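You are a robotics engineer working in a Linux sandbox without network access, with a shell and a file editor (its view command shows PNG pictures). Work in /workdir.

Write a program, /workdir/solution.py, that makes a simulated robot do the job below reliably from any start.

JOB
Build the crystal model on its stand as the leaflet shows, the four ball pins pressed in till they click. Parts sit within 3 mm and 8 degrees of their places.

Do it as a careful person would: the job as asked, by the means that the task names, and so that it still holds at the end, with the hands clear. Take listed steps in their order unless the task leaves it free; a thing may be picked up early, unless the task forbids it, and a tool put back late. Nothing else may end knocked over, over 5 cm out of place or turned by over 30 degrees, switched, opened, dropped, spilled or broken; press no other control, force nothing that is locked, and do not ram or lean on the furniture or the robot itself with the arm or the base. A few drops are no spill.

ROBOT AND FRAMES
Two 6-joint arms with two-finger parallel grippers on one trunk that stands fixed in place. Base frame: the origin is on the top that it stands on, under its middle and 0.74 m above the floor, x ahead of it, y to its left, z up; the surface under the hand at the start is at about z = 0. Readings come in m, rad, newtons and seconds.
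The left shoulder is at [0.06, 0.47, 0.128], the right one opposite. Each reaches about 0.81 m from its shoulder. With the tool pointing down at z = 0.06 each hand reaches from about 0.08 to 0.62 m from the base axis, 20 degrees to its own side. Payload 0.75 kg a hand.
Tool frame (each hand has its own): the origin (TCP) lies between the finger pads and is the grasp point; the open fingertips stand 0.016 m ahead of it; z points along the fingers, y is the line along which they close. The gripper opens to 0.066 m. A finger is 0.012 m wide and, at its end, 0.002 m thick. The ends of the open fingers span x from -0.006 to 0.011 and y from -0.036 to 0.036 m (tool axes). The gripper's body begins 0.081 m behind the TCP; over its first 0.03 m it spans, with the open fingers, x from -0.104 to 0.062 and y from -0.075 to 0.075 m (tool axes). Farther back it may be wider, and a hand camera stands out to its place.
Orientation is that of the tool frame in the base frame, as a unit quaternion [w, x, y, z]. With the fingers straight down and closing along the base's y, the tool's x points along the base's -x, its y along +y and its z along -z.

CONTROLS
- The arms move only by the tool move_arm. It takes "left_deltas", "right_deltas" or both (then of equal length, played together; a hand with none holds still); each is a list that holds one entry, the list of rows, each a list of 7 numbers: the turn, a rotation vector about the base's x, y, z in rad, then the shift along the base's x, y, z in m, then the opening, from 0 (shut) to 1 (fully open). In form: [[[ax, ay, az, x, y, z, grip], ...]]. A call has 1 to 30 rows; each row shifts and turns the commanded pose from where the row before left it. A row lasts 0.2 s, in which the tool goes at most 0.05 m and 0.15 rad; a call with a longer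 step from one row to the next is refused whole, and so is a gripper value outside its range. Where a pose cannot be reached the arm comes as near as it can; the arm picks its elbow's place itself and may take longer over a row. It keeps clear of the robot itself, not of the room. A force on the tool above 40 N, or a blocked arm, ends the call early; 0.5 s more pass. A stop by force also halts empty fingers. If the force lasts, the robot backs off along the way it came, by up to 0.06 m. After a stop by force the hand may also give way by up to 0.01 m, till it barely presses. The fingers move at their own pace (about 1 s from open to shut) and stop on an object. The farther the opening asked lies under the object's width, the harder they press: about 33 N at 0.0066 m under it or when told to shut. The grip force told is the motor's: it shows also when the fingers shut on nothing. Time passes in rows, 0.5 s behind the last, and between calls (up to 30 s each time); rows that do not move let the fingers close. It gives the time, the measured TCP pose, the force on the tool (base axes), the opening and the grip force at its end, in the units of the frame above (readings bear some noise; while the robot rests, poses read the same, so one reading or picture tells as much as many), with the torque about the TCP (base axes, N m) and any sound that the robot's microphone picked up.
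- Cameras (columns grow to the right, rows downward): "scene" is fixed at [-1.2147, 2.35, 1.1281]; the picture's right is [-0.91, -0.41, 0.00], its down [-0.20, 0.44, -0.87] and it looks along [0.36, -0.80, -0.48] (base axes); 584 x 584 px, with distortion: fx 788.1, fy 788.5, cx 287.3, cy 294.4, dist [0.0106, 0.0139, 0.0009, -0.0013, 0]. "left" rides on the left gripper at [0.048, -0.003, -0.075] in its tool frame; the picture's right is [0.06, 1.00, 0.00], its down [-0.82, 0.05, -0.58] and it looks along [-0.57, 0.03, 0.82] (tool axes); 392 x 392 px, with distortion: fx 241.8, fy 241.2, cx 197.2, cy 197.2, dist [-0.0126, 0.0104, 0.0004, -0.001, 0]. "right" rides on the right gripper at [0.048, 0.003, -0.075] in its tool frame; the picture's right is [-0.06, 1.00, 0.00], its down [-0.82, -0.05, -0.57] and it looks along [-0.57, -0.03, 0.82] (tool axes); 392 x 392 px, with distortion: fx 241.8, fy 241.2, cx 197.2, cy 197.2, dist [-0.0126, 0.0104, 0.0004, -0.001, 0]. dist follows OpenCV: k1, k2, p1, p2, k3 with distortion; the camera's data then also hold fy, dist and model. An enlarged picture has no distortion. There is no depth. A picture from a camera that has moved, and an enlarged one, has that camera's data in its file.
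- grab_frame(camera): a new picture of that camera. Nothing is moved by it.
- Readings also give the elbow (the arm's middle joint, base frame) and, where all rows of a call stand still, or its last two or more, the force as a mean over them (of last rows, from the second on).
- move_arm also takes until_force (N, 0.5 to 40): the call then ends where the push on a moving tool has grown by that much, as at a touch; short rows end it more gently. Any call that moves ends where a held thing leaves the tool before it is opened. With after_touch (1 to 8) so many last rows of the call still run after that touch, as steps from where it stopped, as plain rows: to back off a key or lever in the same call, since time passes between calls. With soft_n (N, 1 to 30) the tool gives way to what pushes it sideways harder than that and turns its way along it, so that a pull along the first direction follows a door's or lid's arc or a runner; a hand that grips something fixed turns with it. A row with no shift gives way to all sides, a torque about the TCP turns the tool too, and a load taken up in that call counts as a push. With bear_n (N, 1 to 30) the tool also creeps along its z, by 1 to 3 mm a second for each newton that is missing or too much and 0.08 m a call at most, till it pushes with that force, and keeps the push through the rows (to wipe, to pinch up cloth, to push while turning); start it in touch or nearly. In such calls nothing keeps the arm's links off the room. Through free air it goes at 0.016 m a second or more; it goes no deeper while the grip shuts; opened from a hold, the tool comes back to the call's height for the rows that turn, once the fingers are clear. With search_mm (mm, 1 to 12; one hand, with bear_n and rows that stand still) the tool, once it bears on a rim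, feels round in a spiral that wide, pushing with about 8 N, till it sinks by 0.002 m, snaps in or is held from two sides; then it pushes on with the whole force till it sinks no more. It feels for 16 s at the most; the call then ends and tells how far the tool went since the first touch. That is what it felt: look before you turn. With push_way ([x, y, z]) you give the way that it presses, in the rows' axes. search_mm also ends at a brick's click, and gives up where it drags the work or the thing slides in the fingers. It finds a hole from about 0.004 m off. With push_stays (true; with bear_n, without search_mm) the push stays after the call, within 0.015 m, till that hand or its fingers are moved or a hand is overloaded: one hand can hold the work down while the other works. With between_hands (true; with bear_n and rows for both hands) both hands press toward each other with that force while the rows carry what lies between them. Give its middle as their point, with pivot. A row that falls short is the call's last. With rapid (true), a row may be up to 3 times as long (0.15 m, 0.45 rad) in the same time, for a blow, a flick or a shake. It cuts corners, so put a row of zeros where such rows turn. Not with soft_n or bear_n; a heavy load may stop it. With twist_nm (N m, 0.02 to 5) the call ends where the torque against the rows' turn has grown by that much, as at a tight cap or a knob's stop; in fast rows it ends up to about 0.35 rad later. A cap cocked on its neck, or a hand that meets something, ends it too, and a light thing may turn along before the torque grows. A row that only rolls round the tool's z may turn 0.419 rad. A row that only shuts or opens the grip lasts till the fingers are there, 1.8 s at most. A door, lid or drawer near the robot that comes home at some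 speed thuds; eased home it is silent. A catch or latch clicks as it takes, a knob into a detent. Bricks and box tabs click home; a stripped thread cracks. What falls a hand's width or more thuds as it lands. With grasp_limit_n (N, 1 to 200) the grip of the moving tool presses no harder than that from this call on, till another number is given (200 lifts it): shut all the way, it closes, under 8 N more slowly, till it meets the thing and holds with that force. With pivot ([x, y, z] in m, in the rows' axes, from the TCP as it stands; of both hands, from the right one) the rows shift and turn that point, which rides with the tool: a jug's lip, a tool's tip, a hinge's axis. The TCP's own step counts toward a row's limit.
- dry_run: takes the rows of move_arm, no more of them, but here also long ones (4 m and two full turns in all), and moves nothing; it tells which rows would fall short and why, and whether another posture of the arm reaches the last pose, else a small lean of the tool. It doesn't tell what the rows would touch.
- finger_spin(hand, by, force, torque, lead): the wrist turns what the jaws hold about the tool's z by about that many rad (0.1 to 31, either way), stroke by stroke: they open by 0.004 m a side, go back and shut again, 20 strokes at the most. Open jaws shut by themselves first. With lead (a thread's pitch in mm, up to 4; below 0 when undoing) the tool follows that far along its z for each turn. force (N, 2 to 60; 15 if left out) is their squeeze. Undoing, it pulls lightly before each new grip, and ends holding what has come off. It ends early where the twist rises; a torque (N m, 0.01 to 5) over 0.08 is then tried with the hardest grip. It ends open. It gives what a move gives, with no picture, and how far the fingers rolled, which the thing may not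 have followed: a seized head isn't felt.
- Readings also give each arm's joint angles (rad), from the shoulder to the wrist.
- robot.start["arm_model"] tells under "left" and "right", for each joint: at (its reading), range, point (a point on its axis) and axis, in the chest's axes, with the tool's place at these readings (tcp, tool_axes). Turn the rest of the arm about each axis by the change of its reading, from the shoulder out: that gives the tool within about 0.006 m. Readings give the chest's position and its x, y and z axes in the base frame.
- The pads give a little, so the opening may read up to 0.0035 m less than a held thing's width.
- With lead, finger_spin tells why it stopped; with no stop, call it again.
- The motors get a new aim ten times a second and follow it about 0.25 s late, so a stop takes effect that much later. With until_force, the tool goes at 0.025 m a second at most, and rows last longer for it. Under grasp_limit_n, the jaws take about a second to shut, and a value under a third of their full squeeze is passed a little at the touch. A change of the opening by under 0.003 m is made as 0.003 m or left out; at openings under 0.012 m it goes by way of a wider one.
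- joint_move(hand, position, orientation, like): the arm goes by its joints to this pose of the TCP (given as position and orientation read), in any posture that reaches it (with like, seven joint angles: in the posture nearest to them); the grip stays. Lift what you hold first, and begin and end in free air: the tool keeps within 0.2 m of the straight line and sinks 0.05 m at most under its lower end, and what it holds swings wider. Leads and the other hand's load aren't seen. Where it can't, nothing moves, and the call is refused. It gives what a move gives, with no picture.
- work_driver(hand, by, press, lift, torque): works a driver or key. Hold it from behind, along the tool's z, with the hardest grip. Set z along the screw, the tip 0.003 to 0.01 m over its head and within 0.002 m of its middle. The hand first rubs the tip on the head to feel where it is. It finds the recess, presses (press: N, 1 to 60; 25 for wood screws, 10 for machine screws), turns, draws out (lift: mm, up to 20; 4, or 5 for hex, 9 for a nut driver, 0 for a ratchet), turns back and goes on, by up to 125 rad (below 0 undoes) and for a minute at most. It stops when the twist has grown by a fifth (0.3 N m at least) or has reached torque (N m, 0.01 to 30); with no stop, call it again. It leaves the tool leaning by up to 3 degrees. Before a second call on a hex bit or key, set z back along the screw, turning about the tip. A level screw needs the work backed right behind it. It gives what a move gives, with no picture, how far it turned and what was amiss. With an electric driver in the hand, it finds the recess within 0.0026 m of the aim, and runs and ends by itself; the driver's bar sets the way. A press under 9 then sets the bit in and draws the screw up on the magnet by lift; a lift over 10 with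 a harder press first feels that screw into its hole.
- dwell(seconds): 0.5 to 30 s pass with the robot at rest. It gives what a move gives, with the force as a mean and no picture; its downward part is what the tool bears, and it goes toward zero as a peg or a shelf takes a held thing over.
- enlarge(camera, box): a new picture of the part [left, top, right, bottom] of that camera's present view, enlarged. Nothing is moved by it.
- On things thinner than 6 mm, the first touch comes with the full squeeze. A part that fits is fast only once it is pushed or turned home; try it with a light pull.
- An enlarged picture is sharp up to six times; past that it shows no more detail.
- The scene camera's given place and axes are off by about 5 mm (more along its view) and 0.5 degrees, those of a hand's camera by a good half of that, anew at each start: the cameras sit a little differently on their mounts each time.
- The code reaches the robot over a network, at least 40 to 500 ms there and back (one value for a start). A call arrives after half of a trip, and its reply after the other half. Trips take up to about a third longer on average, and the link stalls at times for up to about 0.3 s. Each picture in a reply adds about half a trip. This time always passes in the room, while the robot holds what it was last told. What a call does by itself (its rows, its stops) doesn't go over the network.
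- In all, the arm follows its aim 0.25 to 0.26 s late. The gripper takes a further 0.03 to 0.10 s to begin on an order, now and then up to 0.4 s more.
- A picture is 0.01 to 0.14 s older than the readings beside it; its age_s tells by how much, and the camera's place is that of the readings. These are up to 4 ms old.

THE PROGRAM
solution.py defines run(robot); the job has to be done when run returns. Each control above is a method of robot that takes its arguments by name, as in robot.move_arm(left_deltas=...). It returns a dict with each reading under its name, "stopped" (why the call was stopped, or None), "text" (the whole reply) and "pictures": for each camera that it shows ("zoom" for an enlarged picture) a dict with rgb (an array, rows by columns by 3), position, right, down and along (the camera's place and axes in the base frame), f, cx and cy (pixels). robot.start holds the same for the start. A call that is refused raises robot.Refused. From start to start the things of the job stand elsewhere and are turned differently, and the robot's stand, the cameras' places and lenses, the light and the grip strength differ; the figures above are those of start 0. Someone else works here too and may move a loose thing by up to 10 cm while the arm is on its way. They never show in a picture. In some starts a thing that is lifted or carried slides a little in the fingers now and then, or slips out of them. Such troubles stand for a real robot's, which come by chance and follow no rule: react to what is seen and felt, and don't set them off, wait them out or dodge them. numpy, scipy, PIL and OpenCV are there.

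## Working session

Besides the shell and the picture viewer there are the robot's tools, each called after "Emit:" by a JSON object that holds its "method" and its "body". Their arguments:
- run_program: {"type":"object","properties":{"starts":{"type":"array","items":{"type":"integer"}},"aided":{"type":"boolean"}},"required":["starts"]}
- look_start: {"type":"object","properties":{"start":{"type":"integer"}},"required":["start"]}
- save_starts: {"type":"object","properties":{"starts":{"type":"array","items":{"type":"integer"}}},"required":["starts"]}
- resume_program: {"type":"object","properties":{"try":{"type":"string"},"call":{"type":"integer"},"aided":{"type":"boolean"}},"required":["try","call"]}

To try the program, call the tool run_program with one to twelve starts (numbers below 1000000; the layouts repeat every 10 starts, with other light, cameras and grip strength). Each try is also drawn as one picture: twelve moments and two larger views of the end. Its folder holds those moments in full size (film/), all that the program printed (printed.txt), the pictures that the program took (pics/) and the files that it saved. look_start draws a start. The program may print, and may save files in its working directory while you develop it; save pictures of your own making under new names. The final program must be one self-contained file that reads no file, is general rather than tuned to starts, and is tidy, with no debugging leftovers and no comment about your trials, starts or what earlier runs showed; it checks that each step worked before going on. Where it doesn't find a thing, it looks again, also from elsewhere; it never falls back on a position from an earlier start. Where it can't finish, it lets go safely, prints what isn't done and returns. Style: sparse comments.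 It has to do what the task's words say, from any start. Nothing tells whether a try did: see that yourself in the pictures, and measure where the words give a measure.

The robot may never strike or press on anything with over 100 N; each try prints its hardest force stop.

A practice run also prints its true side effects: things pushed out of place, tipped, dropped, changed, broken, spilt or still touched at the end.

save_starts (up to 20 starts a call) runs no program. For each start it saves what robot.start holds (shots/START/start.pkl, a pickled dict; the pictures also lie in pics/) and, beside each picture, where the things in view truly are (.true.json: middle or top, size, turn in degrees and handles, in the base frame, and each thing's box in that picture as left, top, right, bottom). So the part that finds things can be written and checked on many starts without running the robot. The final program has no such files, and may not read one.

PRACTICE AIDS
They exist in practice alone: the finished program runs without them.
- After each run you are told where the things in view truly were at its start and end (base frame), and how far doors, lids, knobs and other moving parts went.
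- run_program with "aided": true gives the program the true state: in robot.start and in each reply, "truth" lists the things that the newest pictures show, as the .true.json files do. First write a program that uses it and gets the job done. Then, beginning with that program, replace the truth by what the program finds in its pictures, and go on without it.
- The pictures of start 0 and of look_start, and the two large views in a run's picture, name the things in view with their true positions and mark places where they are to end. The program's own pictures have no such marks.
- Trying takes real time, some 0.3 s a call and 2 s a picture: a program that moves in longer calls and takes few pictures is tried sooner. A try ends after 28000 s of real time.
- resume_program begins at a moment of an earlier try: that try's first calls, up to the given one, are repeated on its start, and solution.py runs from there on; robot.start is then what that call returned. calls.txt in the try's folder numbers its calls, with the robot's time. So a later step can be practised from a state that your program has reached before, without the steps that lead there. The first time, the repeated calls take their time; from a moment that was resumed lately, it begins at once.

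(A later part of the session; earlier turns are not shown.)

Emit:
{"method": "run_program", "body": {"starts": [141,142,143,144,145,146,149,160,167,168], "aided": true}}

```text
start 141: the program ran to its end; ended at 1693 s after 808 calls; force stops 0; side effects: none; picture: runs/030_start141/film.png
truly, at the start (base frame, m): crystal model stand middle [0.294, -0.039, 0.075], turned -172.0 degrees; green bead middle [0.252, 0.255, 0.025], turned 5.0 degrees; green bead middle [0.321, 0.427, 0.016], turned 127.0 degrees; green bead middle [0.349, 0.168, 0.025], turned 155.0 degrees; red bead middle [0.097, 0.125, 0.014], turned -130.0 degrees; green bead middle [0.409, 0.21, 0.025], turned 115.0 degrees; green bead middle [0.488, 0.041, 0.017], turned -15.0 degrees; green bead middle [0.24, 0.068, 0.017], turned -9.0 degrees; green bead middle [0.409, 0.117, 0.025], turned 26.0 degrees; red bead middle [0.341, 0.337, 0.023], turned -49.0 degrees; grey spindle bead middle [0.394, 0.36, 0.045], turned 31.0 degrees; black spacer tube middle [0.248, -0.257, 0.039], turned -90.0 degrees; black spacer tube middle [0.308, -0.258, 0.039], turned -90.0 degrees; black spacer tube middle [0.368, -0.258, 0.039], turned -90.0 degrees; black spacer tube middle [0.428, -0.259, 0.039], turned -90.0 degrees; white square frame middle [0.392, -0.394, 0.021], turned -90.0 degrees
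truly, at the end (base frame, m): crystal model stand middle [0.294, -0.039, 0.075], turned -171.0 degrees; green bead middle [0.336, 0.019, 0.14], turned 120.0 degrees; green bead middle [0.35, -0.081, 0.14], turned 164.0 degrees; green bead middle [0.252, -0.095, 0.14], turned 50.0 degrees; green bead middle [0.351, -0.081, 0.04], turned -129.0 degrees; red bead middle [0.294, -0.039, 0.14], turned 128.0 degrees; green bead middle [0.237, 0.004, 0.14], turned -41.0 degrees; green bead middle [0.252, -0.095, 0.04], turned 130.0 degrees; green bead middle [0.336, 0.018, 0.04], turned 143.0 degrees; green bead middle [0.237, 0.004, 0.04], turned -72.0 degrees; red bead middle [0.294, -0.038, 0.04], turned -107.0 degrees; grey spindle bead middle [0.294, -0.038, 0.09], turned -96.0 degrees; black spacer tube middle [0.252, -0.095, 0.086], turned 41.0 degrees; black spacer tube middle [0.237, 0.003, 0.086], turned 8.0 degrees; white square frame middle [0.294, -0.038, 0.12], turned -82.0 degrees; red ball pin middle [0.301, -0.088, 0.058], turned -95.0 degrees
fitted 20 cpu 155 wall 2079 halts 5

start 142: the program ran to its end; ended at 1800 s after 977 calls; force stops 0; side effects: none; picture: runs/030_start142/film.png
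truly, at the start (base frame, m): crystal model stand middle [0.288, 0.029, 0.075], turned 11.0 degrees; green bead middle [0.266, 0.452, 0.025], turned 13.0 degrees; green bead middle [0.182, 0.395, 0.016], turned 158.0 degrees; green bead middle [0.131, 0.301, 0.016], turned -158.0 degrees; green bead middle [0.272, 0.165, 0.016], turned 124.0 degrees; red bead middle [0.18, 0.241, 0.014], turned -47.0 degrees; green bead middle [0.359, 0.493, 0.016], turned 6.0 degrees; green bead middle [0.51, 0.33, 0.017], turned 92.0 degrees; green bead middle [0.423, 0.375, 0.025], turned -2.0 degrees; green bead middle [0.455, 0.218, 0.025], turned -18.0 degrees; red bead middle [0.455, 0.509, 0.015], turned -161.0 degrees; grey spindle bead middle [0.376, 0.302, 0.045], turned 86.0 degrees; black spacer tube middle [0.256, -0.152, 0.039], turned -94.0 degrees; black spacer tube middle [0.316, -0.156, 0.039], turned -94.0 degrees; black spacer tube middle [0.376, -0.16, 0.039], turned -94.0 degrees; black spacer tube middle [0.436, -0.164, 0.039], turned -94.0 degrees
truly, at the end (base frame, m): crystal model stand middle [0.286, 0.041, 0.075], turned 11.0 degrees; green bead middle [0.326, 0.099, 0.14], turned -173.0 degrees; green bead middle [0.345, 0.001, 0.14], turned -11.0 degrees; green bead middle [0.246, -0.017, 0.04], turned -1.0 degrees; green bead middle [0.228, 0.08, 0.04], turned 22.0 degrees; red bead middle [0.286, 0.041, 0.04], turned 66.0 degrees; green bead middle [0.246, -0.017, 0.14], turned -169.0 degrees; green bead middle [0.228, 0.081, 0.14], turned -20.0 degrees; green bead middle [0.344, 0.001, 0.04], turned 83.0 degrees; green bead middle [0.326, 0.099, 0.04], turned 127.0 degrees; red bead middle [0.286, 0.041, 0.14], turned -167.0 degrees;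 grey spindle bead middle [0.286, 0.041, 0.09], turned -38.0 degrees; black spacer tube middle [0.246, -0.018, 0.086], turned 51.0 degrees; black spacer tube middle [0.344, 0.0, 0.086], turned 38.0 degrees; black spacer tube middle [0.228, 0.08, 0.086], turned 7.0 degrees; white square frame middle [0.286, 0.041, 0.12], turned -79.0 degrees
fitted 20 cpu 176 wall 2170 halts 3

start 143: the program ran to its end; ended at 1556 s after 805 calls; force stops 0; side effects: none; picture: runs/030_start143/film.png
truly, at the start (base frame, m): crystal model stand middle [0.303, 0.012, 0.075], turned 47.0 degrees; green bead middle [0.188, 0.494, 0.017], turned 50.0 degrees; green bead middle [0.26, 0.371, 0.025], turned -90.0 degrees; green bead middle [0.074, 0.268, 0.016], turned -90.0 degrees; green bead middle [0.445, 0.269, 0.025], turned -36.0 degrees; red bead middle [0.121, 0.288, 0.014], turned 0.0 degrees; green bead middle [0.325, 0.309, 0.025], turned -90.0 degrees; green bead middle [0.374, 0.251, 0.025], turned 139.0 degrees; green bead middle [0.267, 0.579, 0.017], turned 167.0 degrees; red bead middle [0.294, 0.249, 0.023], turned 150.0 degrees; grey spindle bead middle [0.404, 0.403, 0.045], turned 46.0 degrees; black spacer tube middle [0.252, -0.16, 0.039], turned -88.0 degrees; black spacer tube middle [0.312, -0.158, 0.039], turned -88.0 degrees; black spacer tube middle [0.372, -0.156, 0.039], turned -88.0 degrees; black spacer tube middle [0.432, -0.154, 0.039], turned -88.0 degrees; white square frame middle [0.402, -0.29, 0.021], turned -88.0 degrees
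truly, at the end (base frame, m): crystal model stand middle [0.302, 0.01, 0.075], turned 46.0 degrees; green bead middle [0.373, 0.012, 0.14], turned 29.0 degrees; green bead middle [0.3, 0.081, 0.14], turned -122.0 degrees; green bead middle [0.303, -0.06, 0.04], turned 74.0 degrees; green bead middle [0.231, 0.009, 0.04], turned -91.0 degrees; red bead middle [0.302, 0.011, 0.14], turned -162.0 degrees; green bead middle [0.373, 0.011, 0.04], turned 104.0 degrees; green bead middle [0.3, 0.08, 0.04], turned -35.0 degrees; green bead middle [0.303, -0.06, 0.14], turned 64.0 degrees; green bead middle [0.231, 0.009, 0.14], turned -28.0 degrees; red bead middle [0.301, 0.01, 0.04], turned -145.0 degrees; grey spindle bead middle [0.301, 0.01, 0.09], turned 144.0 degrees; black spacer tube middle [0.231, 0.008, 0.086], turned 168.0 degrees; black spacer tube middle [0.303, -0.06, 0.086], turned 168.0 degrees; black spacer tube middle [0.372, 0.011, 0.086], turned -10.0 degrees; black spacer tube middle [0.301, 0.081, 0.086], turned -140.0 degrees
fitted 20 cpu 134 wall 1950 halts 3

start 144: the program ran to its end; ended at 1514 s after 839 calls; force stops 0; side effects: none; picture: runs/030_start144/film.png
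truly, at the start (base frame, m): crystal model stand middle [0.355, 0.058, 0.075], turned 33.0 degrees; green bead middle [0.101, 0.23, 0.016], turned 64.0 degrees; green bead middle [0.277, 0.42, 0.025], turned 5.0 degrees; green bead middle [0.26, 0.247, 0.025], turned -90.0 degrees; green bead middle [0.489, 0.355, 0.025], turned 93.0 degrees; red bead middle [0.26, 0.309, 0.023], turned -90.0 degrees; green bead middle [0.442, 0.216, 0.025], turned -96.0 degrees; green bead middle [0.325, 0.247, 0.025], turned -90.0 degrees; green bead middle [0.476, 0.435, 0.025], turned 81.0 degrees; green bead middle [0.479, 0.296, 0.025], turned -79.0 degrees; red bead middle [0.306, 0.479, 0.014], turned -4.0 degrees; grey spindle bead middle [0.366, 0.302, 0.045], turned -27.0 degrees; black spacer tube middle [0.255, -0.16, 0.039], turned -90.0 degrees; black spacer tube middle [0.315, -0.16, 0.039], turned -90.0 degrees; black spacer tube middle [0.375, -0.16, 0.039], turned -90.0 degrees; black spacer tube middle [0.435, -0.16, 0.039], turned -90.0 degrees
truly, at the end (base frame, m): crystal model stand middle [0.354, 0.052, 0.075], turned 33.0 degrees; green bead middle [0.285, 0.066, 0.14], turned 111.0 degrees; green bead middle [0.423, 0.037, 0.14], turned 169.0 degrees; green bead middle [0.339, -0.017, 0.04], turned 0.0 degrees; green bead middle [0.368, 0.121, 0.14], turned 66.0 degrees; red bead middle [0.354, 0.052, 0.04], turned 159.0 degrees; green bead middle [0.285, 0.066, 0.04], turned -124.0 degrees; green bead middle [0.368, 0.121, 0.04], turned -179.0 degrees; green bead middle [0.339, -0.017, 0.14], turned 128.0 degrees; green bead middle [0.423, 0.038, 0.04], turned -80.0 degrees; red bead middle [0.353, 0.052, 0.14], turned -107.0 degrees; grey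 spindle bead middle [0.353, 0.052, 0.09], turned -175.0 degrees; black spacer tube middle [0.368, 0.121, 0.086], turned -8.0 degrees; black spacer tube middle [0.285, 0.067, 0.086], turned -147.0 degrees; black spacer tube middle [0.339, -0.017, 0.086], turned 16.0 degrees; black spacer tube middle [0.423, 0.037, 0.086], turned -15.0 degrees
fitted 20 cpu 139 wall 1910 halts 5

start 145: the program ran to its end; ended at 1598 s after 805 calls; force stops 0; side effects: none; picture: runs/030_start145/film.png
truly, at the start (base frame, m): crystal model stand middle [0.325, 0.05, 0.075], turned 150.0 degrees; green bead middle [0.195, 0.259, 0.025], turned -66.0 degrees; green bead middle [0.088, 0.337, 0.016], turned 127.0 degrees; green bead middle [0.093, 0.241, 0.016], turned -162.0 degrees; green bead middle [0.402, 0.324, 0.025], turned -67.0 degrees; red bead middle [0.148, 0.364, 0.015], turned 137.0 degrees; green bead middle [0.229, 0.558, 0.017], turned -8.0 degrees; green bead middle [0.322, 0.456, 0.025], turned 8.0 degrees; green bead middle [0.34, 0.305, 0.026], turned -176.0 degrees; green bead middle [0.164, 0.201, 0.016], turned -96.0 degrees; red bead middle [0.337, 0.229, 0.023], turned -69.0 degrees; grey spindle bead middle [0.281, 0.256, 0.045], turned 61.0 degrees; black spacer tube middle [0.205, -0.16, 0.039], turned -90.0 degrees; black spacer tube middle [0.265, -0.16, 0.039], turned -90.0 degrees; black spacer tube middle [0.325, -0.16, 0.039], turned -90.0 degrees; black spacer tube middle [0.385, -0.16, 0.039], turned -90.0 degrees
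truly, at the end (base frame, m): crystal model stand middle [0.325, 0.05, 0.075], turned 150.0 degrees; green bead middle [0.257, 0.032, 0.04], turned 114.0 degrees; green bead middle [0.257, 0.032, 0.14], turned 35.0 degrees; green bead middle [0.307, 0.118, 0.14], turned 90.0 degrees; green bead middle [0.343, -0.018, 0.04], turned -44.0 degrees; red bead middle [0.325, 0.05, 0.14], turned -132.0 degrees; green bead middle [0.343, -0.018, 0.14], turned -11.0 degrees; green bead middle [0.394, 0.068, 0.14], turned 38.0 degrees; green bead middle [0.394, 0.068, 0.04], turned -169.0 degrees; red bead middle [0.325, 0.05, 0.04], turned 136.0 degrees; grey spindle bead middle [0.325, 0.05, 0.09], turned 127.0 degrees; black spacer tube middle [0.256, 0.032, 0.086], turned -2.0 degrees; black spacer tube middle [0.342, -0.019, 0.086], turned -31.0 degrees; black spacer tube middle [0.393, 0.068, 0.086], turned -118.0 degrees; white square frame middle [0.325, 0.05, 0.12], turned -121.0 degrees; red ball pin middle [0.368, 0.025, 0.058], turned -73.0 degrees
fitted 20 cpu 138 wall 2032 halts 2

start 146: the program ran to its end; ended at 2061 s after 956 calls; force stops 1, the hardest at 40 N; side effects: none; picture: runs/030_start146/film.png
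truly, at the start (base frame, m): crystal model stand middle [0.238, -0.094, 0.075], turned 36.0 degrees; green bead middle [0.116, 0.355, 0.016], turned -118.0 degrees; green bead middle [0.077, 0.243, 0.016], turned -131.0 degrees; green bead middle [0.16, 0.17, 0.017], turned 61.0 degrees; green bead middle [0.453, 0.252, 0.025], turned 150.0 degrees; red bead middle [0.239, 0.195, 0.023], turned 114.0 degrees; green bead middle [0.353, 0.123, 0.025], turned -75.0 degrees; green bead middle [0.403, 0.379, 0.016], turned 0.0 degrees; red bead middle [0.413, 0.106, 0.023], turned -139.0 degrees; grey spindle bead middle [0.464, 0.305, 0.045], turned -66.0 degrees; black spacer tube middle [0.255, -0.26, 0.039], turned -90.0 degrees; black spacer tube middle [0.315, -0.26, 0.039], turned -90.0 degrees; black spacer tube middle [0.375, -0.26, 0.039], turned -90.0 degrees; black spacer tube middle [0.435, -0.26, 0.039], turned -90.0 degrees; white square frame middle [0.4, -0.395, 0.021], turned -90.0 degrees; red ball pin middle [0.199, -0.325, 0.01], turned 157.0 degrees
truly, at the end (base frame, m): crystal model stand middle [0.214, -0.12, 0.075], turned 35.0 degrees; green bead middle [0.284, -0.132, 0.04], turned 3.0 degrees; green bead middle [0.144, -0.108, 0.04], turned -66.0 degrees; green bead middle [0.203, -0.19, 0.04], turned 92.0 degrees; red bead middle [0.214, -0.121, 0.14], turned -113.0 degrees; green bead middle [0.226, -0.051, 0.04], turned 40.0 degrees; green bead middle [0.226, -0.05, 0.14], turned -75.0 degrees; green bead middle [0.284, -0.133, 0.14], turned -160.0 degrees; green bead middle [0.202, -0.191, 0.14], turned 57.0 degrees; red bead middle [0.214, -0.12, 0.04], turned 136.0 degrees; grey spindle bead middle [0.214, -0.121, 0.09],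 turned 147.0 degrees; black spacer tube middle [0.284, -0.132, 0.086], turned 3.0 degrees; black spacer tube middle [0.202, -0.19, 0.086], turned -107.0 degrees; black spacer tube middle [0.226, -0.051, 0.086], turned -65.0 degrees; white square frame middle [0.214, -0.12, 0.12], turned 35.0 degrees; red ball pin middle [0.243, -0.161, 0.058], turned -31.0 degrees
fitted 20 cpu 147 wall 2397 halts 7

start 149: the program ran to its end; ended at 2241 s after 1052 calls; force stops 0; side effects: none; picture: runs/030_start149/film.png
truly, at the start (base frame, m): crystal model stand middle [0.323, 0.042, 0.075], turned -73.0 degrees; green bead middle [0.125, 0.33, 0.016], turned 134.0 degrees; green bead middle [0.254, 0.518, 0.016], turned -23.0 degrees; green bead middle [0.271, 0.292, 0.025], turned -99.0 degrees; green bead middle [0.329, 0.415, 0.025], turned -63.0 degrees; red bead middle [0.123, 0.249, 0.014], turned 15.0 degrees; green bead middle [0.362, 0.353, 0.025], turned -21.0 degrees; green bead middle [0.481, 0.377, 0.025], turned 176.0 degrees; green bead middle [0.424, 0.359, 0.025], turned -11.0 degrees; red bead middle [0.453, 0.253, 0.023], turned -74.0 degrees; grey spindle bead middle [0.387, 0.259, 0.045], turned -66.0 degrees; black spacer tube middle [0.249, -0.165, 0.039], turned -87.0 degrees; black spacer tube middle [0.309, -0.161, 0.039], turned -87.0 degrees; black spacer tube middle [0.369, -0.157, 0.039], turned -87.0 degrees; black spacer tube middle [0.429, -0.154, 0.039], turned -87.0 degrees; white square frame middle [0.402, -0.29, 0.021], turned -87.0 degrees
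truly, at the end (base frame, m): crystal model stand middle [0.305, 0.12, 0.078], turned -73.0 degrees; green bead middle [0.367, 0.088, 0.042], turned -78.0 degrees; green bead middle [0.254, 0.518, 0.016], turned -23.0 degrees; green bead middle [0.242, 0.155, 0.042], turned 54.0 degrees; green bead middle [0.329, 0.415, 0.025], turned -63.0 degrees; red bead middle [0.304, 0.118, 0.142], turned 23.0 degrees; green bead middle [0.338, 0.183, 0.044], turned 165.0 degrees; green bead middle [0.481, 0.377, 0.025], turned 176.0 degrees; green bead middle [0.452, 0.554, 0.017], turned -69.0 degrees; green bead middle [0.271, 0.059, 0.04], turned 65.0 degrees; red bead middle [0.304, 0.121, 0.042], turned -88.0 degrees; grey spindle bead middle [0.304, 0.12, 0.092], turned 164.0 degrees; black spacer tube middle [0.242, 0.154, 0.088], turned -123.0 degrees; black spacer tube middle [0.271, 0.058, 0.086], turned -20.0 degrees; black spacer tube middle [0.367, 0.087, 0.088], turned -142.0 degrees; black spacer tube middle [0.338, 0.182, 0.09], turned -94.0 degrees
STOPPED the white frame did not go on
fitted 15 cpu 225 wall 2523 halts 12

start 160: the program ran to its end; ended at 1400 s after 772 calls; force stops 0; side effects: none; picture: runs/030_start160/film.png
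truly, at the start (base frame, m): crystal model stand middle [0.304, 0.068, 0.075], turned 99.0 degrees; green bead middle [0.069, 0.31, 0.016], turned 148.0 degrees; green bead middle [0.191, 0.229, 0.016], turned 47.0 degrees; green bead middle [0.231, 0.428, 0.025], turned -65.0 degrees; green bead middle [0.382, 0.257, 0.025], turned -173.0 degrees; red bead middle [0.273, 0.278, 0.023], turned -146.0 degrees; green bead middle [0.289, 0.382, 0.025], turned -72.0 degrees; green bead middle [0.278, 0.171, 0.017], turned 127.0 degrees; green bead middle [0.424, 0.419, 0.025], turned -177.0 degrees; green bead middle [0.438, 0.36, 0.025], turned 71.0 degrees; red bead middle [0.435, 0.253, 0.023], turned -136.0 degrees; grey spindle bead middle [0.499, 0.363, 0.036], turned 85.0 degrees; black spacer tube middle [0.255, -0.16, 0.039], turned -90.0 degrees; black spacer tube middle [0.315, -0.16, 0.039], turned -90.0 degrees; black spacer tube middle [0.375, -0.16, 0.039], turned -90.0 degrees; black spacer tube middle [0.435, -0.16, 0.039], turned -90.0 degrees
truly, at the end (base frame, m): crystal model stand middle [0.305, 0.065, 0.075], turned 98.0 degrees; green bead middle [0.263, 0.009, 0.04], turned 126.0 degrees; green bead middle [0.262, 0.009, 0.14], turned 13.0 degrees; green bead middle [0.25, 0.108, 0.04], turned 76.0 degrees; red bead middle [0.306, 0.065, 0.04], turned -2.0 degrees; green bead middle [0.362, 0.023, 0.04], turned 71.0 degrees; green bead middle [0.348, 0.122, 0.04], turned -77.0 degrees; green bead middle [0.362, 0.023, 0.14], turned 145.0 degrees; green bead middle [0.249, 0.108, 0.14], turned -134.0 degrees; red bead middle [0.305, 0.065, 0.14], turned 97.0 degrees; grey spindle bead middle [0.305, 0.066, 0.09], turned 34.0 degrees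; black spacer tube middle [0.362, 0.022, 0.086], turned -48.0 degrees; black spacer tube middle [0.263, 0.009, 0.086], turned -172.0 degrees; black spacer tube middle [0.249, 0.108, 0.086], turned 37.0 degrees; white square frame middle [0.306, 0.066, 0.12], turned 98.0 degrees; red ball pin middle [0.299, 0.115, 0.058], turned 140.0 degrees
fitted 20 cpu 133 wall 1784 halts 4

start 167: the program ran to its end; ended at 1493 s after 797 calls; force stops 0; side effects: none; picture: runs/030_start167/film.png
truly, at the start (base frame, m): crystal model stand middle [0.237, 0.072, 0.075], turned 113.0 degrees; green bead middle [0.093, 0.25, 0.016], turned 131.0 degrees; green bead middle [0.204, 0.497, 0.016], turned 143.0 degrees; green bead middle [0.23, 0.363, 0.025], turned 130.0 degrees; green bead middle [0.287, 0.418, 0.025], turned -7.0 degrees; green bead middle [0.301, 0.226, 0.025], turned 178.0 degrees; green bead middle [0.457, 0.229, 0.025], turned -45.0 degrees; green bead middle [0.383, 0.5, 0.016], turned -16.0 degrees; green bead middle [0.38, 0.247, 0.025], turned -102.0 degrees; red bead middle [0.324, 0.339, 0.023], turned -22.0 degrees; grey spindle bead middle [0.471, 0.396, 0.045], turned 25.0 degrees; black spacer tube middle [0.255, -0.16, 0.039], turned -90.0 degrees; black spacer tube middle [0.315, -0.16, 0.039], turned -90.0 degrees; black spacer tube middle [0.375, -0.16, 0.039], turned -90.0 degrees; black spacer tube middle [0.435, -0.16, 0.039], turned -90.0 degrees; white square frame middle [0.4, -0.295, 0.021], turned -90.0 degrees
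truly, at the end (base frame, m): crystal model stand middle [0.236, 0.082, 0.075], turned 111.0 degrees; green bead middle [0.206, 0.018, 0.14], turned -167.0 degrees; green bead middle [0.265, 0.147, 0.14], turned 151.0 degrees; red bead middle [0.236, 0.083, 0.14], turned -17.0 degrees; green bead middle [0.264, 0.147, 0.04], turned 76.0 degrees; green bead middle [0.207, 0.018, 0.04], turned 150.0 degrees; green bead middle [0.3, 0.053, 0.14], turned -52.0 degrees; green bead middle [0.3, 0.054, 0.04], turned -130.0 degrees; red bead middle [0.236, 0.083, 0.04], turned 29.0 degrees; grey spindle bead middle [0.235, 0.083, 0.09], turned -118.0 degrees; black spacer tube middle [0.206, 0.018, 0.086], turned 169.0 degrees; black spacer tube middle [0.3, 0.053, 0.086], turned -23.0 degrees; black spacer tube middle [0.264, 0.146, 0.086], turned -14.0 degrees; white square frame middle [0.235, 0.083, 0.12], turned 111.0 degrees; red ball pin middle [0.189, 0.065, 0.058], turned -122.0 degrees; red ball pin middle [0.253, 0.036, 0.058], turned -67.0 degrees
fitted 20 cpu 167 wall 1941 halts 4

start 168: the program ran to its end; ended at 1701 s after 791 calls; force stops 1, the hardest at 40 N; side effects: none; picture: runs/030_start168/film.png
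truly, at the start (base frame, m): crystal model stand middle [0.38, 0.062, 0.075], turned 178.0 degrees; green bead middle [0.063, 0.32, 0.016], turned -76.0 degrees; green bead middle [0.342, 0.287, 0.025], turned 97.0 degrees; red bead middle [0.199, 0.498, 0.014], turned 4.0 degrees; green bead middle [0.48, 0.271, 0.025], turned -165.0 degrees; green bead middle [0.51, 0.343, 0.017], turned -98.0 degrees; green bead middle [0.437, 0.153, 0.017], turned 135.0 degrees; green bead middle [0.483, 0.454, 0.025], turned 68.0 degrees; red bead middle [0.273, 0.171, 0.014], turned -12.0 degrees; grey spindle bead middle [0.351, 0.203, 0.036], turned 67.0 degrees; black spacer tube middle [0.255, -0.16, 0.039], turned -90.0 degrees; black spacer tube middle [0.315, -0.16, 0.039], turned -90.0 degrees; black spacer tube middle [0.375, -0.16, 0.039], turned -90.0 degrees; black spacer tube middle [0.435, -0.16, 0.039], turned -90.0 degrees; white square frame middle [0.4, -0.295, 0.021], turned -90.0 degrees; red ball pin middle [0.255, -0.215, 0.057], turned -90.0 degrees
truly, at the end (base frame, m): crystal model stand middle [0.371, 0.051, 0.075], turned -172.0 degrees; green bead middle [0.328, -0.005, 0.14], turned 172.0 degrees; green bead middle [0.314, 0.094, 0.14], turned 149.0 degrees; green bead middle [0.427, 0.009, 0.04], turned -127.0 degrees; green bead middle [0.413, 0.108, 0.04], turned -74.0 degrees; red bead middle [0.371, 0.052, 0.14], turned 106.0 degrees; green bead middle [0.328, -0.005, 0.04], turned -85.0 degrees; green bead middle [0.413, 0.108, 0.14], turned 142.0 degrees; green bead middle [0.315, 0.094, 0.04], turned 87.0 degrees; green bead middle [0.427, 0.009, 0.14], turned 0.0 degrees; red bead middle [0.37, 0.051, 0.04], turned 20.0 degrees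; grey spindle bead middle [0.37, 0.052, 0.09], turned 165.0 degrees; black spacer tube middle [0.413, 0.108, 0.086], turned -94.0 degrees; black spacer tube middle [0.314, 0.094, 0.086], turned 8.0 degrees; black spacer tube middle [0.329, -0.005, 0.086], turned -143.0 degrees; black spacer tube middle [0.427, 0.009, 0.086], turned -127.0 degrees
fitted 20 cpu 177 wall 2100 halts 5
```

```bash
cd /workdir; cp dev/final_027.py solution.py; for s in 141 142 143 144 145 160 167; do echo "######## $s"; n=$(grep -n INJECTED runs/030_start$s/notes.txt | head -1 | cut -d: -f1); sed -n "$n,\$p" runs/030_start$s/notes.txt | sed '/==== green/,$d' | cut -c1-170 | egrep "INJ|lift|HALT|inspect|down|CALL"; done; for s in 146 168 149; do echo "######## $s"; n=$(grep -n INJECTED runs/030_start$s/notes.txt | head -1 | cut -d: -f1); sed -n "$n,\$p" runs/030_start$s/notes.txt | sed '/==== green/,$d' | cut -c1-170 | egrep -v "held fit|red ball|====" | head -110; done
```

```text
######## 141
641 INJECTED tilt -0.25
650 down 0 [ 25.3 -17.02 -7.17 0.89 0.22 20.68] [ 7.5 3.8 29.2]
662 HALT a part has gone from its place
672 inspect white frame [291.16 -38.11 142.43] [0.24 0.02 0.97] 0.896
682 lift [-3.66 10.71 1.35 -3.09 0.21 -2.99] [ 4.9 10.6 2. ]
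683 lift [ 3.29 -7.52 3.01 2.46 0.6 2.81] [-1.3 -1.5 -7.2]
684 lift [ 3.96 -5.51 -4.14 0.38 0.6 0.44] [ 1.4 1.1 -5.5]
693 down 0 [-0.28 -2.01 -2.98 0.18 0.17 2.93] [1.1 3.7 5. ]
######## 142
624 INJECTED tilt -0.241
633 down 0 [ 30.35 -13.69 -8.19 1.27 -0.46 21.07] [ 9.6 9. 27.2]
645 HALT a part has gone from its place
655 inspect white frame [286.94 26.8 140.73] [0.25 0.04 0.97] 0.873
663 lift [ 20.84 17.8 3.88 -2.17 -0.58 -10.3 ] [ 5. -18.1 -3.2]
664 lift [ 28.32 10.74 -4.58 -0.66 0.72 -11.95] [ 0.9 -2.3 -17.9]
667 HALT the white frame is stuck
671 inspect white frame [287.06 27.63 141.68] [0.24 0.04 0.97] 0.263
673 inspect white frame [287.06 27.62 141.7 ] [0.24 0.04 0.97] 0.245
673 HALT a part has gone from its place
748 inspect white frame [284.99 39.42 141.44] [0.24 0.04 0.97] 0.896
756 lift [ 4.75 8.13 0.54 -2.85 -0.44 -3.79] [ 2.5 -14.1 1.1]
757 lift [ 4. 2.15 3.02 0.87 0.07 -2.3 ] [-0.2 1.2 -7.8]
758 lift [ 4.99 2.79 -2.92 0.74 -0.55 -1.23] [ 1.1 1.5 -8.5]
767 down 0 [-4.5 -1.09 1.41 -0.33 0.5 2.49] [ 1.4 -2.5 4.1]
######## 143
609 INJECTED tilt -0.211
616 down 0 [30.14 -1.48 1. -0.25 0.82 18.97] [ 1.2 -5.2 20.2]
628 HALT a part has gone from its place
638 inspect white frame [305.1 18.64 141.39] [ 0.19 -0.16 0.97] 0.873
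646 lift [-13.61 8.58 0.05 -1.31 -0.32 -8.32] [ -5.4 -20.2 -14.1]
649 HALT the white frame is stuck
653 inspect white frame [304.15 17.71 141.36] [ 0.19 -0.16 0.97] 0.912
661 lift [ 7.1 2.99 -2.05 -0.7 0.76 -1.31] [ 8.9 -12.3 1.4]
662 lift [-5. 3.29 -0.02 0.76 -0.77 0.77] [-0.1 -0.7 -6.6]
663 lift [-5.28 0.63 1.65 0.62 -0.21 0.66] [-0.1 -0.8 -7.2]
675 down 0 [-5.55 -6.26 -0.89 -0.51 -0. 5.38] [ 0.4 -3.1 3.9]
######## 144
661 INJECTED tilt -0.306
670 down 0 [ 20.37 -16.52 1.53 -1.32 -3.05 26.61] [ 4. 9.8 19.1]
682 HALT a part has gone from its place
692 inspect white frame [358.68 46.04 141.29] [-0.12 0.21 0.97] 0.866
701 lift [-2.77 -3.03 1.65 0.98 -1.45 1.8 ] [-8. 12.2 -5.2]
702 lift [ 4.65 0.41 0.66 0.33 -0.27 -2.73] [ 0.1 0.6 -7. ]
703 lift [-0.15 1.84 1.85 -0.36 -0.17 -0.97] [ 1.3 -0.2 -6.3]
712 down 0 [-4.5 -0.26 -1.1 -0.32 -0.28 1.44] [ 1.8 -1.6 3.8]
######## 145
688 INJECTED tilt -0.269
697 down 0 [ 39.59 -20.44 -4.36 1.37 -0.84 27.68] [ 5.7 1.5 28.4]
######## 160
597 INJECTED tilt -0.239
606 down 0 [ 28.43 -16.83 -8.25 1.08 -1.31 26.73] [ 8.1 7.3 20.3]
618 HALT a part has gone from its place
628 inspect white frame [301.99 66.64 143.26] [0.24 0.06 0.97] 0.866
636 lift [-2.49 4.58 -3.53 -0.18 0.36 -0.05] [ 6.3 -12.1 1.6]
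637 lift [ 3.2 1.36 -2.09 0.67 -0.08 -1.33] [ 0.8 0. -7.1]
638 lift [-3.12 -4.47 -0.78 0.96 0.24 -0.31] [ 0.9 0.4 -6.4]
649 down 0 [-2.58 -1.28 -1.78 0.35 0.32 1.59] [-0.5 -1.8 3.8]
######## 167
553 INJECTED tilt 0.263
560 down 0 [ 23.93 -20.04 5.77 2.47 0.71 12.95] [-0.6 -2.7 15.1]
572 HALT a part has gone from its place
582 inspect white frame [241.82 69.92 140.82] [-0.23 -0.1 0.97] 0.898
590 lift [23.63 3.64 1.91 -0.13 1. -5.75] [ -6.4 9.4 -13.4]
591 lift [20.88 17.44 -0.36 -0.18 0.85 -9.53] [ -1.7 0.8 -19. ]
594 HALT the white frame is stuck
598 inspect white frame [242.34 69.97 141.05] [-0.23 -0.09 0.97] 0.299
600 inspect white frame [242.41 69.93 141.21] [-0.23 -0.09 0.97] 0.311
600 HALT a part has gone from its place
676 inspect white frame [238.29 80.77 141.22] [-0.23 -0.09 0.97] 0.868
684 lift [ 3.25 -1.5 4.32 1.05 0.5 -0.21] [-2.3 4.4 -1.1]
685 lift [10.47 3.95 3.26 -0.61 0.88 -2.81] [-1.8 3.6 -6.7]
686 lift [ 0.56 -0.04 -0.22 -0.03 -0.48 -0.99] [-1.3 2.2 -5.7]
697 down 0 [-1.85 -2.08 -0.39 -0.16 0.26 2.41] [ 0.3 -3.2 4.1]
######## 146
637 INJECTED tilt -0.305
643 entered [[ 1.16 -0.05 -10.57] [ 1.16 0.37 -10.71] [ 0.75 0.37 -10.9 ] [ 0.75 -0.05 -10.76]] [-1. 6.9 6.9]
644 down 0 [ 23.72 -21.11 0.45 -0.06 0.63 20.62] [-1.4 7.5 31.3]
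645 CALL ["right hand out of reach, approached as far as the arm can: row 1 (row 1: the arm can't take that pose from this posture; short by 0.0 m and 0.052 rad)"]
645 HALT a place is out of the right arm's reach
674 stock {}
702 stock {'green bead': 1}
708 stock {'green bead': 1}
712 inspect white frame [246.76 -87.66 140.9 ] [-0.15 0.2 0.97] 0.844
712 plan right -1.61 -2.5 lean 0.0395 [-0.25 -0. -0.97] [ -7.66 -50. 8.22] 0.026 [ 0.25 -0.09 0.12] 0
715 last look 0.916 [-2.39 -1.25 -1. -0.43 0.17 0.25]
718 gripped 6.7 [ 2.72 2.73 2.59 0.22 -0.09 -0.53] [-1.2 -3.7 1.9]
719 lift [-28.5 1.96 -1.17 1.33 -1.27 -9.09] [ 6.2 12.5 -3.4]
720 lift [-21.5 10.05 -12.05 0.46 -1.47 -7.3 ] [ 4.1 8.3 -14. ]
721 lift [-14.5 7.9 -1.3 -0.77 0.17 -5.67] [ -0.4 0.5 -21.2]
724 HALT the white frame is stuck
728 inspect white frame [246.84 -87.77 139.28] [-0.22 0.2 0.95] 0.0545
730 inspect white frame [246.95 -87.04 141.17] [-0.19 0.2 0.96] 0.0505
730 HALT a part has gone from its place
736 stock {'green bead': -1, 'red bead': -1, 'ball pin': -3, 'white frame': 1}
739 stand 0.664 280 {'brass': 5, 'wood': 57, 'red': 59, 'green': 37, 'light': 28} [ 6.69 -6.22 -23.97 -23.15 -26.62 -0.37]
768 stock {}
796 stock {}
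802 stock {}
806 inspect white frame [ 223.38 -114.42 141.24] [-0.15 0.21 0.97] 0.831
806 plan right -1.63 -2.5 lean 0.181 [-0.26 -0. -0.97] [-7.63 50. 8.31] 0.026 [ 0.22 -0.12 0.12] 0
809 last look 0.908 [ 1.45 3.72 0.54 -0.22 -0.16 -0.01]
813 gripped 6.7 [ 1.17 4.56 0.75 0.31 -0.42 -0.09] [-2.7 -4.4 -0.5]
814 lift [-14.25 1.57 -1.61 1.65 -2.09 -4.37] [8.3 9.6 2.6]
815 lift [ 7.24 4.02 -2.48 -1.83 1.93 0.73] [ 0.3 -0.9 -8.3]
816 lift [ 4.06 -1.44 -4.18 0.67 0.33 -0.46] [-1.2 -0.8 -8.5]
817 hold True [ 0.55 8.23 -1.14 -0.53 -0.2 0.45]
819 hold True [ 0.19 0.55 -0.87 -0.02 0.16 0. ]
820 hover stand 0.777 112 {'brass': 8, 'wood': 29, 'red': 33, 'green': 11, 'light': 6} [ 1.05 -1.2 -4.96 -0.22 -0.09 0.15]
823 hold True [ 2.81 -2.23 1.11 0.33 -0.12 -0.02]
825 hold True [ 0.38 -0.15 -1.25 -0.14 0.11 0.14]
825 entered [[ 0.51 -0.19 -11.53] [ 0.52 0.21 -12.24] [ 0.12 0.21 -12.49] [ 0.11 -0.19 -11.78]] [3.4 2.9 5. ]
826 down 0 [ 6.72 -4.33 -1.93 0.27 0.42 0.91] [1.5 1.6 5.8]
829 seated 0.738 126 [-0.43 -0.09 -1.14 0.27 0.22 0.54]
######## 168
632 INJECTED tilt -0.208
634 HALT the right arm fell short
635 hold False [0. 0. 0. 0. 0. 0.]
636 hold True [ 66.67 112.48 -19.42 -0.83 1.75 -2.64]
637 hold True [31.31 0.49 0.4 0.2 -0.18 -1.72]
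639 hold True [-51.8 5.4 16.21 0.17 -1.17 2.5 ]
641 put down [ 0.4 -0.3 0.02] [ 0.72 1.71 -6.28 -0.95 -1.15 5.33] [ 0.4 -0.2 3.8]
647 inspect white frame [ 403.04 -296.61 21.7 ] [ 0. -0. 1.] 0.949
647 plan right 2.52 1.92 lean 18.8 [-0.32 -0. -0.95] [ -7.42 -50. 10.04] 0.026 [0.38 0.06 0.12] 0
650 last look 0.983 [-0.12 2.3 -0.74 -0.1 -0.4 0.05]
652 touched [2. 1.2 3.8] [ 8.3 3.1 13.2]
654 gripped 6.9 [-1.95 2.12 -0.47 1.73 0.1 2.24] [-3. -1.6 0.2]
655 lift [-0.37 -6.29 -7.76 0.42 0.42 1.27] [ 0.1 0.6 -6.2]
656 hold True [-2.39 2.65 2.49 -0.84 -0.14 2.37]
658 hold True [-3.55 0.42 2.35 0.09 0.28 -0.25]
659 hover stand 0.145 117 {'brass': 0, 'wood': 3, 'red': 4, 'green': 4, 'light': 6} [ 0.28 -0.28 -6.71 -2.14 -1.36 -0.3 ]
662 stand 0.905 179 {'brass': 15, 'wood': 25, 'red': 64, 'green': 16, 'light': 42} [ -1.99 1.49 168.83 -8.95 -10.63 -0.38]
662 HALT the stand was not where it had been
663 hold True [-1.25 1.58 -1.8 -0.05 0.2 -0.29]
665 hold True [ 3.82 -0.88 0. -0.23 -0.45 -0.06]
666 hover stand 0.857 112 {'brass': 6, 'wood': 29, 'red': 43, 'green': 6, 'light': 12} [-0.26 -0.04 1.67 -0.44 0.36 -0.16]
668 hold True [-2.31 -0.76 1.81 0.3 0.26 0.21]
670 hold True [ 2.25 -0.81 0.26 -0.27 0.22 0.12]
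670 entered [[ -0.38 -0.23 -10.4 ] [ -0.38 -0.26 -10.26] [ -0.35 -0.26 -10.61] [ -0.35 -0.23 -10.75]] [2. 4. 3.9]
671 down 0 [ 3.55 -4.28 2.46 -0.11 -0.03 2.81] [2.5 2.8 4.6]
674 seated 0.652 132 [ 1.66 0.33 2.06 0.47 0.05 -0.11]
######## 149
684 INJECTED tilt 0.282
692 entered [[ 1.83 -1.13 -12.04] [ 1.84 -0.6 -12.73] [ 1.3 -0.6 -12.47] [ 1.3 -1.13 -11.78]] [2.6 2.2 6.8]
693 down 0 [ 22.16 -19.81 -1.46 1.4 -0.17 18.68] [ 0.4 1.1 22.3]
696 seated 0.244 78 [-6.01 1.48 16.99 0.25 -0.92 1.11]
698 stand 0.753 170 {'brass': 11, 'wood': 42, 'red': 54, 'green': 12, 'light': 9} [-1.54 -2. 17.05 1.82 -0.38 -0.29]
699 seated 0.333 60 [ 2.56 0.2 12.53 -1.19 -0.54 -0.4 ]
701 stand 0.76 171 {'brass': 19, 'wood': 24, 'red': 54, 'green': 17, 'light': 16} [-2.18 -0. 3.62 0.07 -0.17 -0.38]
702 seated 0.239 163 [ -9.85 19.77 -11.19 2.09 0.21 -0.86]
704 stand 0.57 193 {'brass': 15, 'wood': 15, 'green': 30, 'red': 35, 'light': 15} [-0.9 -1.81 -1.35 -0.04 0.97 -0.02]
705 seated 0.0933 193 [-1.8 -1.65 -2.1 0.03 0.48 0.56]
705 HALT a part has gone from its place
711 stock {}
715 inspect white frame [311.13 45.74 142.02] [-0.23 -0.09 0.97] 0.895
715 plan left -1.61 -2.5 lean 0.733 [-0.25 -0. -0.97] [-7.66 50. 8.23] 0.026 [0.31 0.05 0.12] 0
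719 last look 0.905 [ 1.14 3.14 -1.06 0.04 -0.63 -0.17]
722 gripped 7 [ 2.1 1.58 -2.12 -0.82 -0.11 0.29] [ 2.2 -4. 4.6]
723 lift [15.04 0.77 2.13 0.56 0.09 -7.55] [ -9.8 8.9 -12.2]
724 lift [15.66 13.43 7.38 0.76 0.95 -5.61] [ -5.3 5. -17.4]
727 HALT the white frame is stuck
731 inspect white frame [313.1 48.33 144.23] [-0.17 -0.07 0.98] 0.247
733 inspect white frame [313.12 48.37 144.18] [-0.18 -0.08 0.98] 0.214
733 HALT a part has gone from its place
739 stock {'white frame': 1}
742 stand 0.678 174 {'brass': 5, 'wood': 17, 'red': 58, 'green': 31, 'light': 7} [ -1.2 -1.83 -29.16 -0.23 13.77 -0.26]
769 stock {}
797 stock {'green bead': 1}
803 stock {}
807 inspect white frame [310.85 60.48 140.75] [-0.24 -0.07 0.97] 0.893
807 plan left -1.56 -2.31 lean 19.5 [ 0.56 0. -0.83] [ -6.13 -50. -0.63] 0.026 [0.31 0.06 0.12] 0
811 last look 0.845 [ 1.09 0.17 -2.71 0.2 -0.1 0.21]
814 gripped 6.8 [-1.75 5.52 2.55 -0.01 -0.22 -1.41] [ 12.2 -11.9 2.5]
815 lift [19.34 -7.11 10.3 2.69 1.92 -7.6 ] [-6.7 5.7 -9.7]
816 lift [26.01 4.12 8.97 1.02 1.55 -6.28] [ -3.1 4.2 -16.2]
819 HALT the white frame is stuck
823 inspect white frame [309.01 60.97 141.17] [-0.24 -0.03 0.97] 0.0755
825 inspect white frame [309.35 60.96 140.29] [-0.24 -0.06 0.97] 0.069
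825 HALT a part has gone from its place
831 stock {'white frame': 1}
834 stand 0.665 227 {'brass': 11, 'wood': 39, 'red': 59, 'green': 24, 'light': 18} [ -0.86 6.3 -14.61 -11.67 20.99 -0.15]
861 stock {}
889 stock {}
895 stock {}
899 inspect white frame [299.78 81.09 140.7 ] [-0.24 -0.06 0.97] 0.854
899 plan left -1.62 -2.5 lean 0.296 [-0.25 -0. -0.97] [-7.65 50. 8.26] 0.026 [0.3 0.08 0.12] 0
903 last look 0.915 [ 4.92 4.97 0.73 -0.23 -0.42 0.52]
906 gripped 7 [-0.85 1.47 0.17 -0.05 -0.1 -0.62] [ 0.4 -0.5 6.3]
907 lift [21.57 4.23 4.68 0.62 0.34 -8.02] [ -9.5 9.6 -11.4]
908 lift [23.61 16.86 3.61 0.7 1.11 -8.97] [ 1.7 -1.4 -13.7]
909 lift [ 24.51 14.95 6.65 0.2 0.49 -10.1 ] [ 6. -5.8 -15.2]
912 HALT the white frame is stuck
916 inspect white frame [301.38 81.35 142.5 ] [-0.25 -0.09 0.96] 0.179
918 inspect white frame [301.06 82.37 142.23] [-0.25 -0.11 0.96] 0.196
918 HALT a part has gone from its place
924 stock {'green bead': -2, 'red bead': -1, 'ball pin': -1, 'white frame': 1}
927 stand 0.778 81 {'brass': 4, 'wood': 26, 'red': 13, 'green': 20} [ -0.33 -20.5 26.07 -8.85 44.38 0.41]
955 stock {}
983 stock {}
990 stock {}
994 inspect white frame [288.76 123.29 142.79] [-0.25 -0.1 0.96] 0.864
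994 plan left -1.66 -2.5 lean 1.09 [-0.27 -0. -0.96] [-7.59 50. 8.46] 0.026 [0.29 0.13 0.12] 0
997 last look 0.886 [ 0.39 3.66 -0.99 0.38 -0.44 0.92]
1000 gripped 7 [-0.5 -1.49 1.48 -0.73 0.15 -0.93] [-2.6 3.9 0.7]
1001 lift [11.12 3.33 0.91 0.03 1.77 -1.83] [-8.3 8.2 -3.9]
1002 lift [ 0.38 5.7 -0.36 -0.14 -0.56 -1.23] [ 1.2 -0.7 -6. ]
1003 lift [ 3.48 4.43 4.61 0.04 -0.58 -0.26] [ 0.5 -0.7 -6.1]
1004 hold True [-0.86 15.43 -0.8 0.06 -0.02 -0.82]
1006 hold True [ 3.97 4.85 -0.64 -0.01 0.59 0.15]
1007 hover stand 0.524 82 {'brass': 3, 'wood': 10, 'green': 3, 'red': 12, 'light': 15} [ 0.97 -0.41 6.01 0.78 0.32 -0.26]
1009 hold True [ 2.2 0.1 0.2 -0.21 -0.36 0.01]
1011 hold True [-47.03 21.76 9.69 -0.45 0.17 -2.32]
1011 entered [[-2.76 2.61 1.46] [-2.76 2.25 1.47] [-2.4 2.28 3.83] [-2.4 2.64 3.82]] [ 3.6 -9.9 20.6]
1012 HALT the white frame did not go on
1013 hold True [ 0.36 -0.61 -2.16 0.31 -0.51 0.08]
1015 hold True [ 2.04 0.41 -0.63 0.07 0.57 -0.03]
1016 hover stand 0.521 73 {'brass': 5, 'wood': 5, 'green': 4, 'red': 10, 'light': 14} [ 0.76 -0.94 6.99 0.37 -0.13 -0.03]
1022 hold True [ 3.21 -2.19 -2.89 -0.02 -0.6 0.07]
1024 hold True [-34.4 19.62 9.36 -0.81 0.14 -1.32]
1024 entered [[-3.56 2.05 1. ] [-3.56 2.3 1.02] [-3.81 2.3 1.58] [-3.81 2.05 1.56]] [ 3. -9.9 20.3]
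1025 HALT the white frame did not go on
1026 hold True [-1.9 -3.08 -0.75 0.37 0. -0.46]
1028 hold True [ 2.32 1.57 -1.93 0.11 -0.01 -0.21]
1029 hover stand 0.568 74 {'brass': 4, 'wood': 4, 'green': 3, 'red': 14, 'light': 17} [ 0.41 -0.98 1.62 -0.02 -0.14 -0.01]
1032 hold True [ 0.84 -0.22 2.14 -0.07 0.04 0.43]
1034 hold True [-47.61 16.28 9.5 -0.6 -0.21 -2.7 ]
1034 entered [[-2.33 2.4 1.1 ] [-2.33 2.37 0.94] [-2.3 2.4 3.39] [-2.3 2.43 3.56]] [ 2. -7. 19.7]
1035 HALT the white frame did not go on
1036 hold True [34.38 -7.47 -7.71 0.34 -0.06 1.36]
1038 hold True [ 4.84 1.84 -0.88 0.29 0.22 0.36]
1039 hover stand 0.571 63 {'brass': 5, 'wood': 6, 'green': 5, 'red': 11, 'light': 9} [ 0.7 -0.59 3.36 0.53 -0.38 0.05]
1041 hold True [ 3.93 0.55 -0.72 -0.19 -0.01 0.29]
1043 hold True [-51.91 22.89 16.34 -1.29 -0.23 -3.44]
1043 entered [[-2.7 2.67 1.08] [-2.7 2.83 0.94] [-2.86 2.87 3.67] [-2.86 2.71 3.81]] [ 4.3 -8.4 20.4]
1044 HALT the white frame did not go on
1044 STOPPED the white frame did not go on
1045 hold True [ 37.12 -7.76 -10.62 0.58 0.23 1.64]
1047 hold True [18.5 3.6 -6.92 0.41 -0.13 1.21]
1049 put down [0.1 0.15 0.03] [-0.15 1.82 4.78 -0.85 -0.13 -0.8 ] [ 0.5 -0.2 3.9]
```

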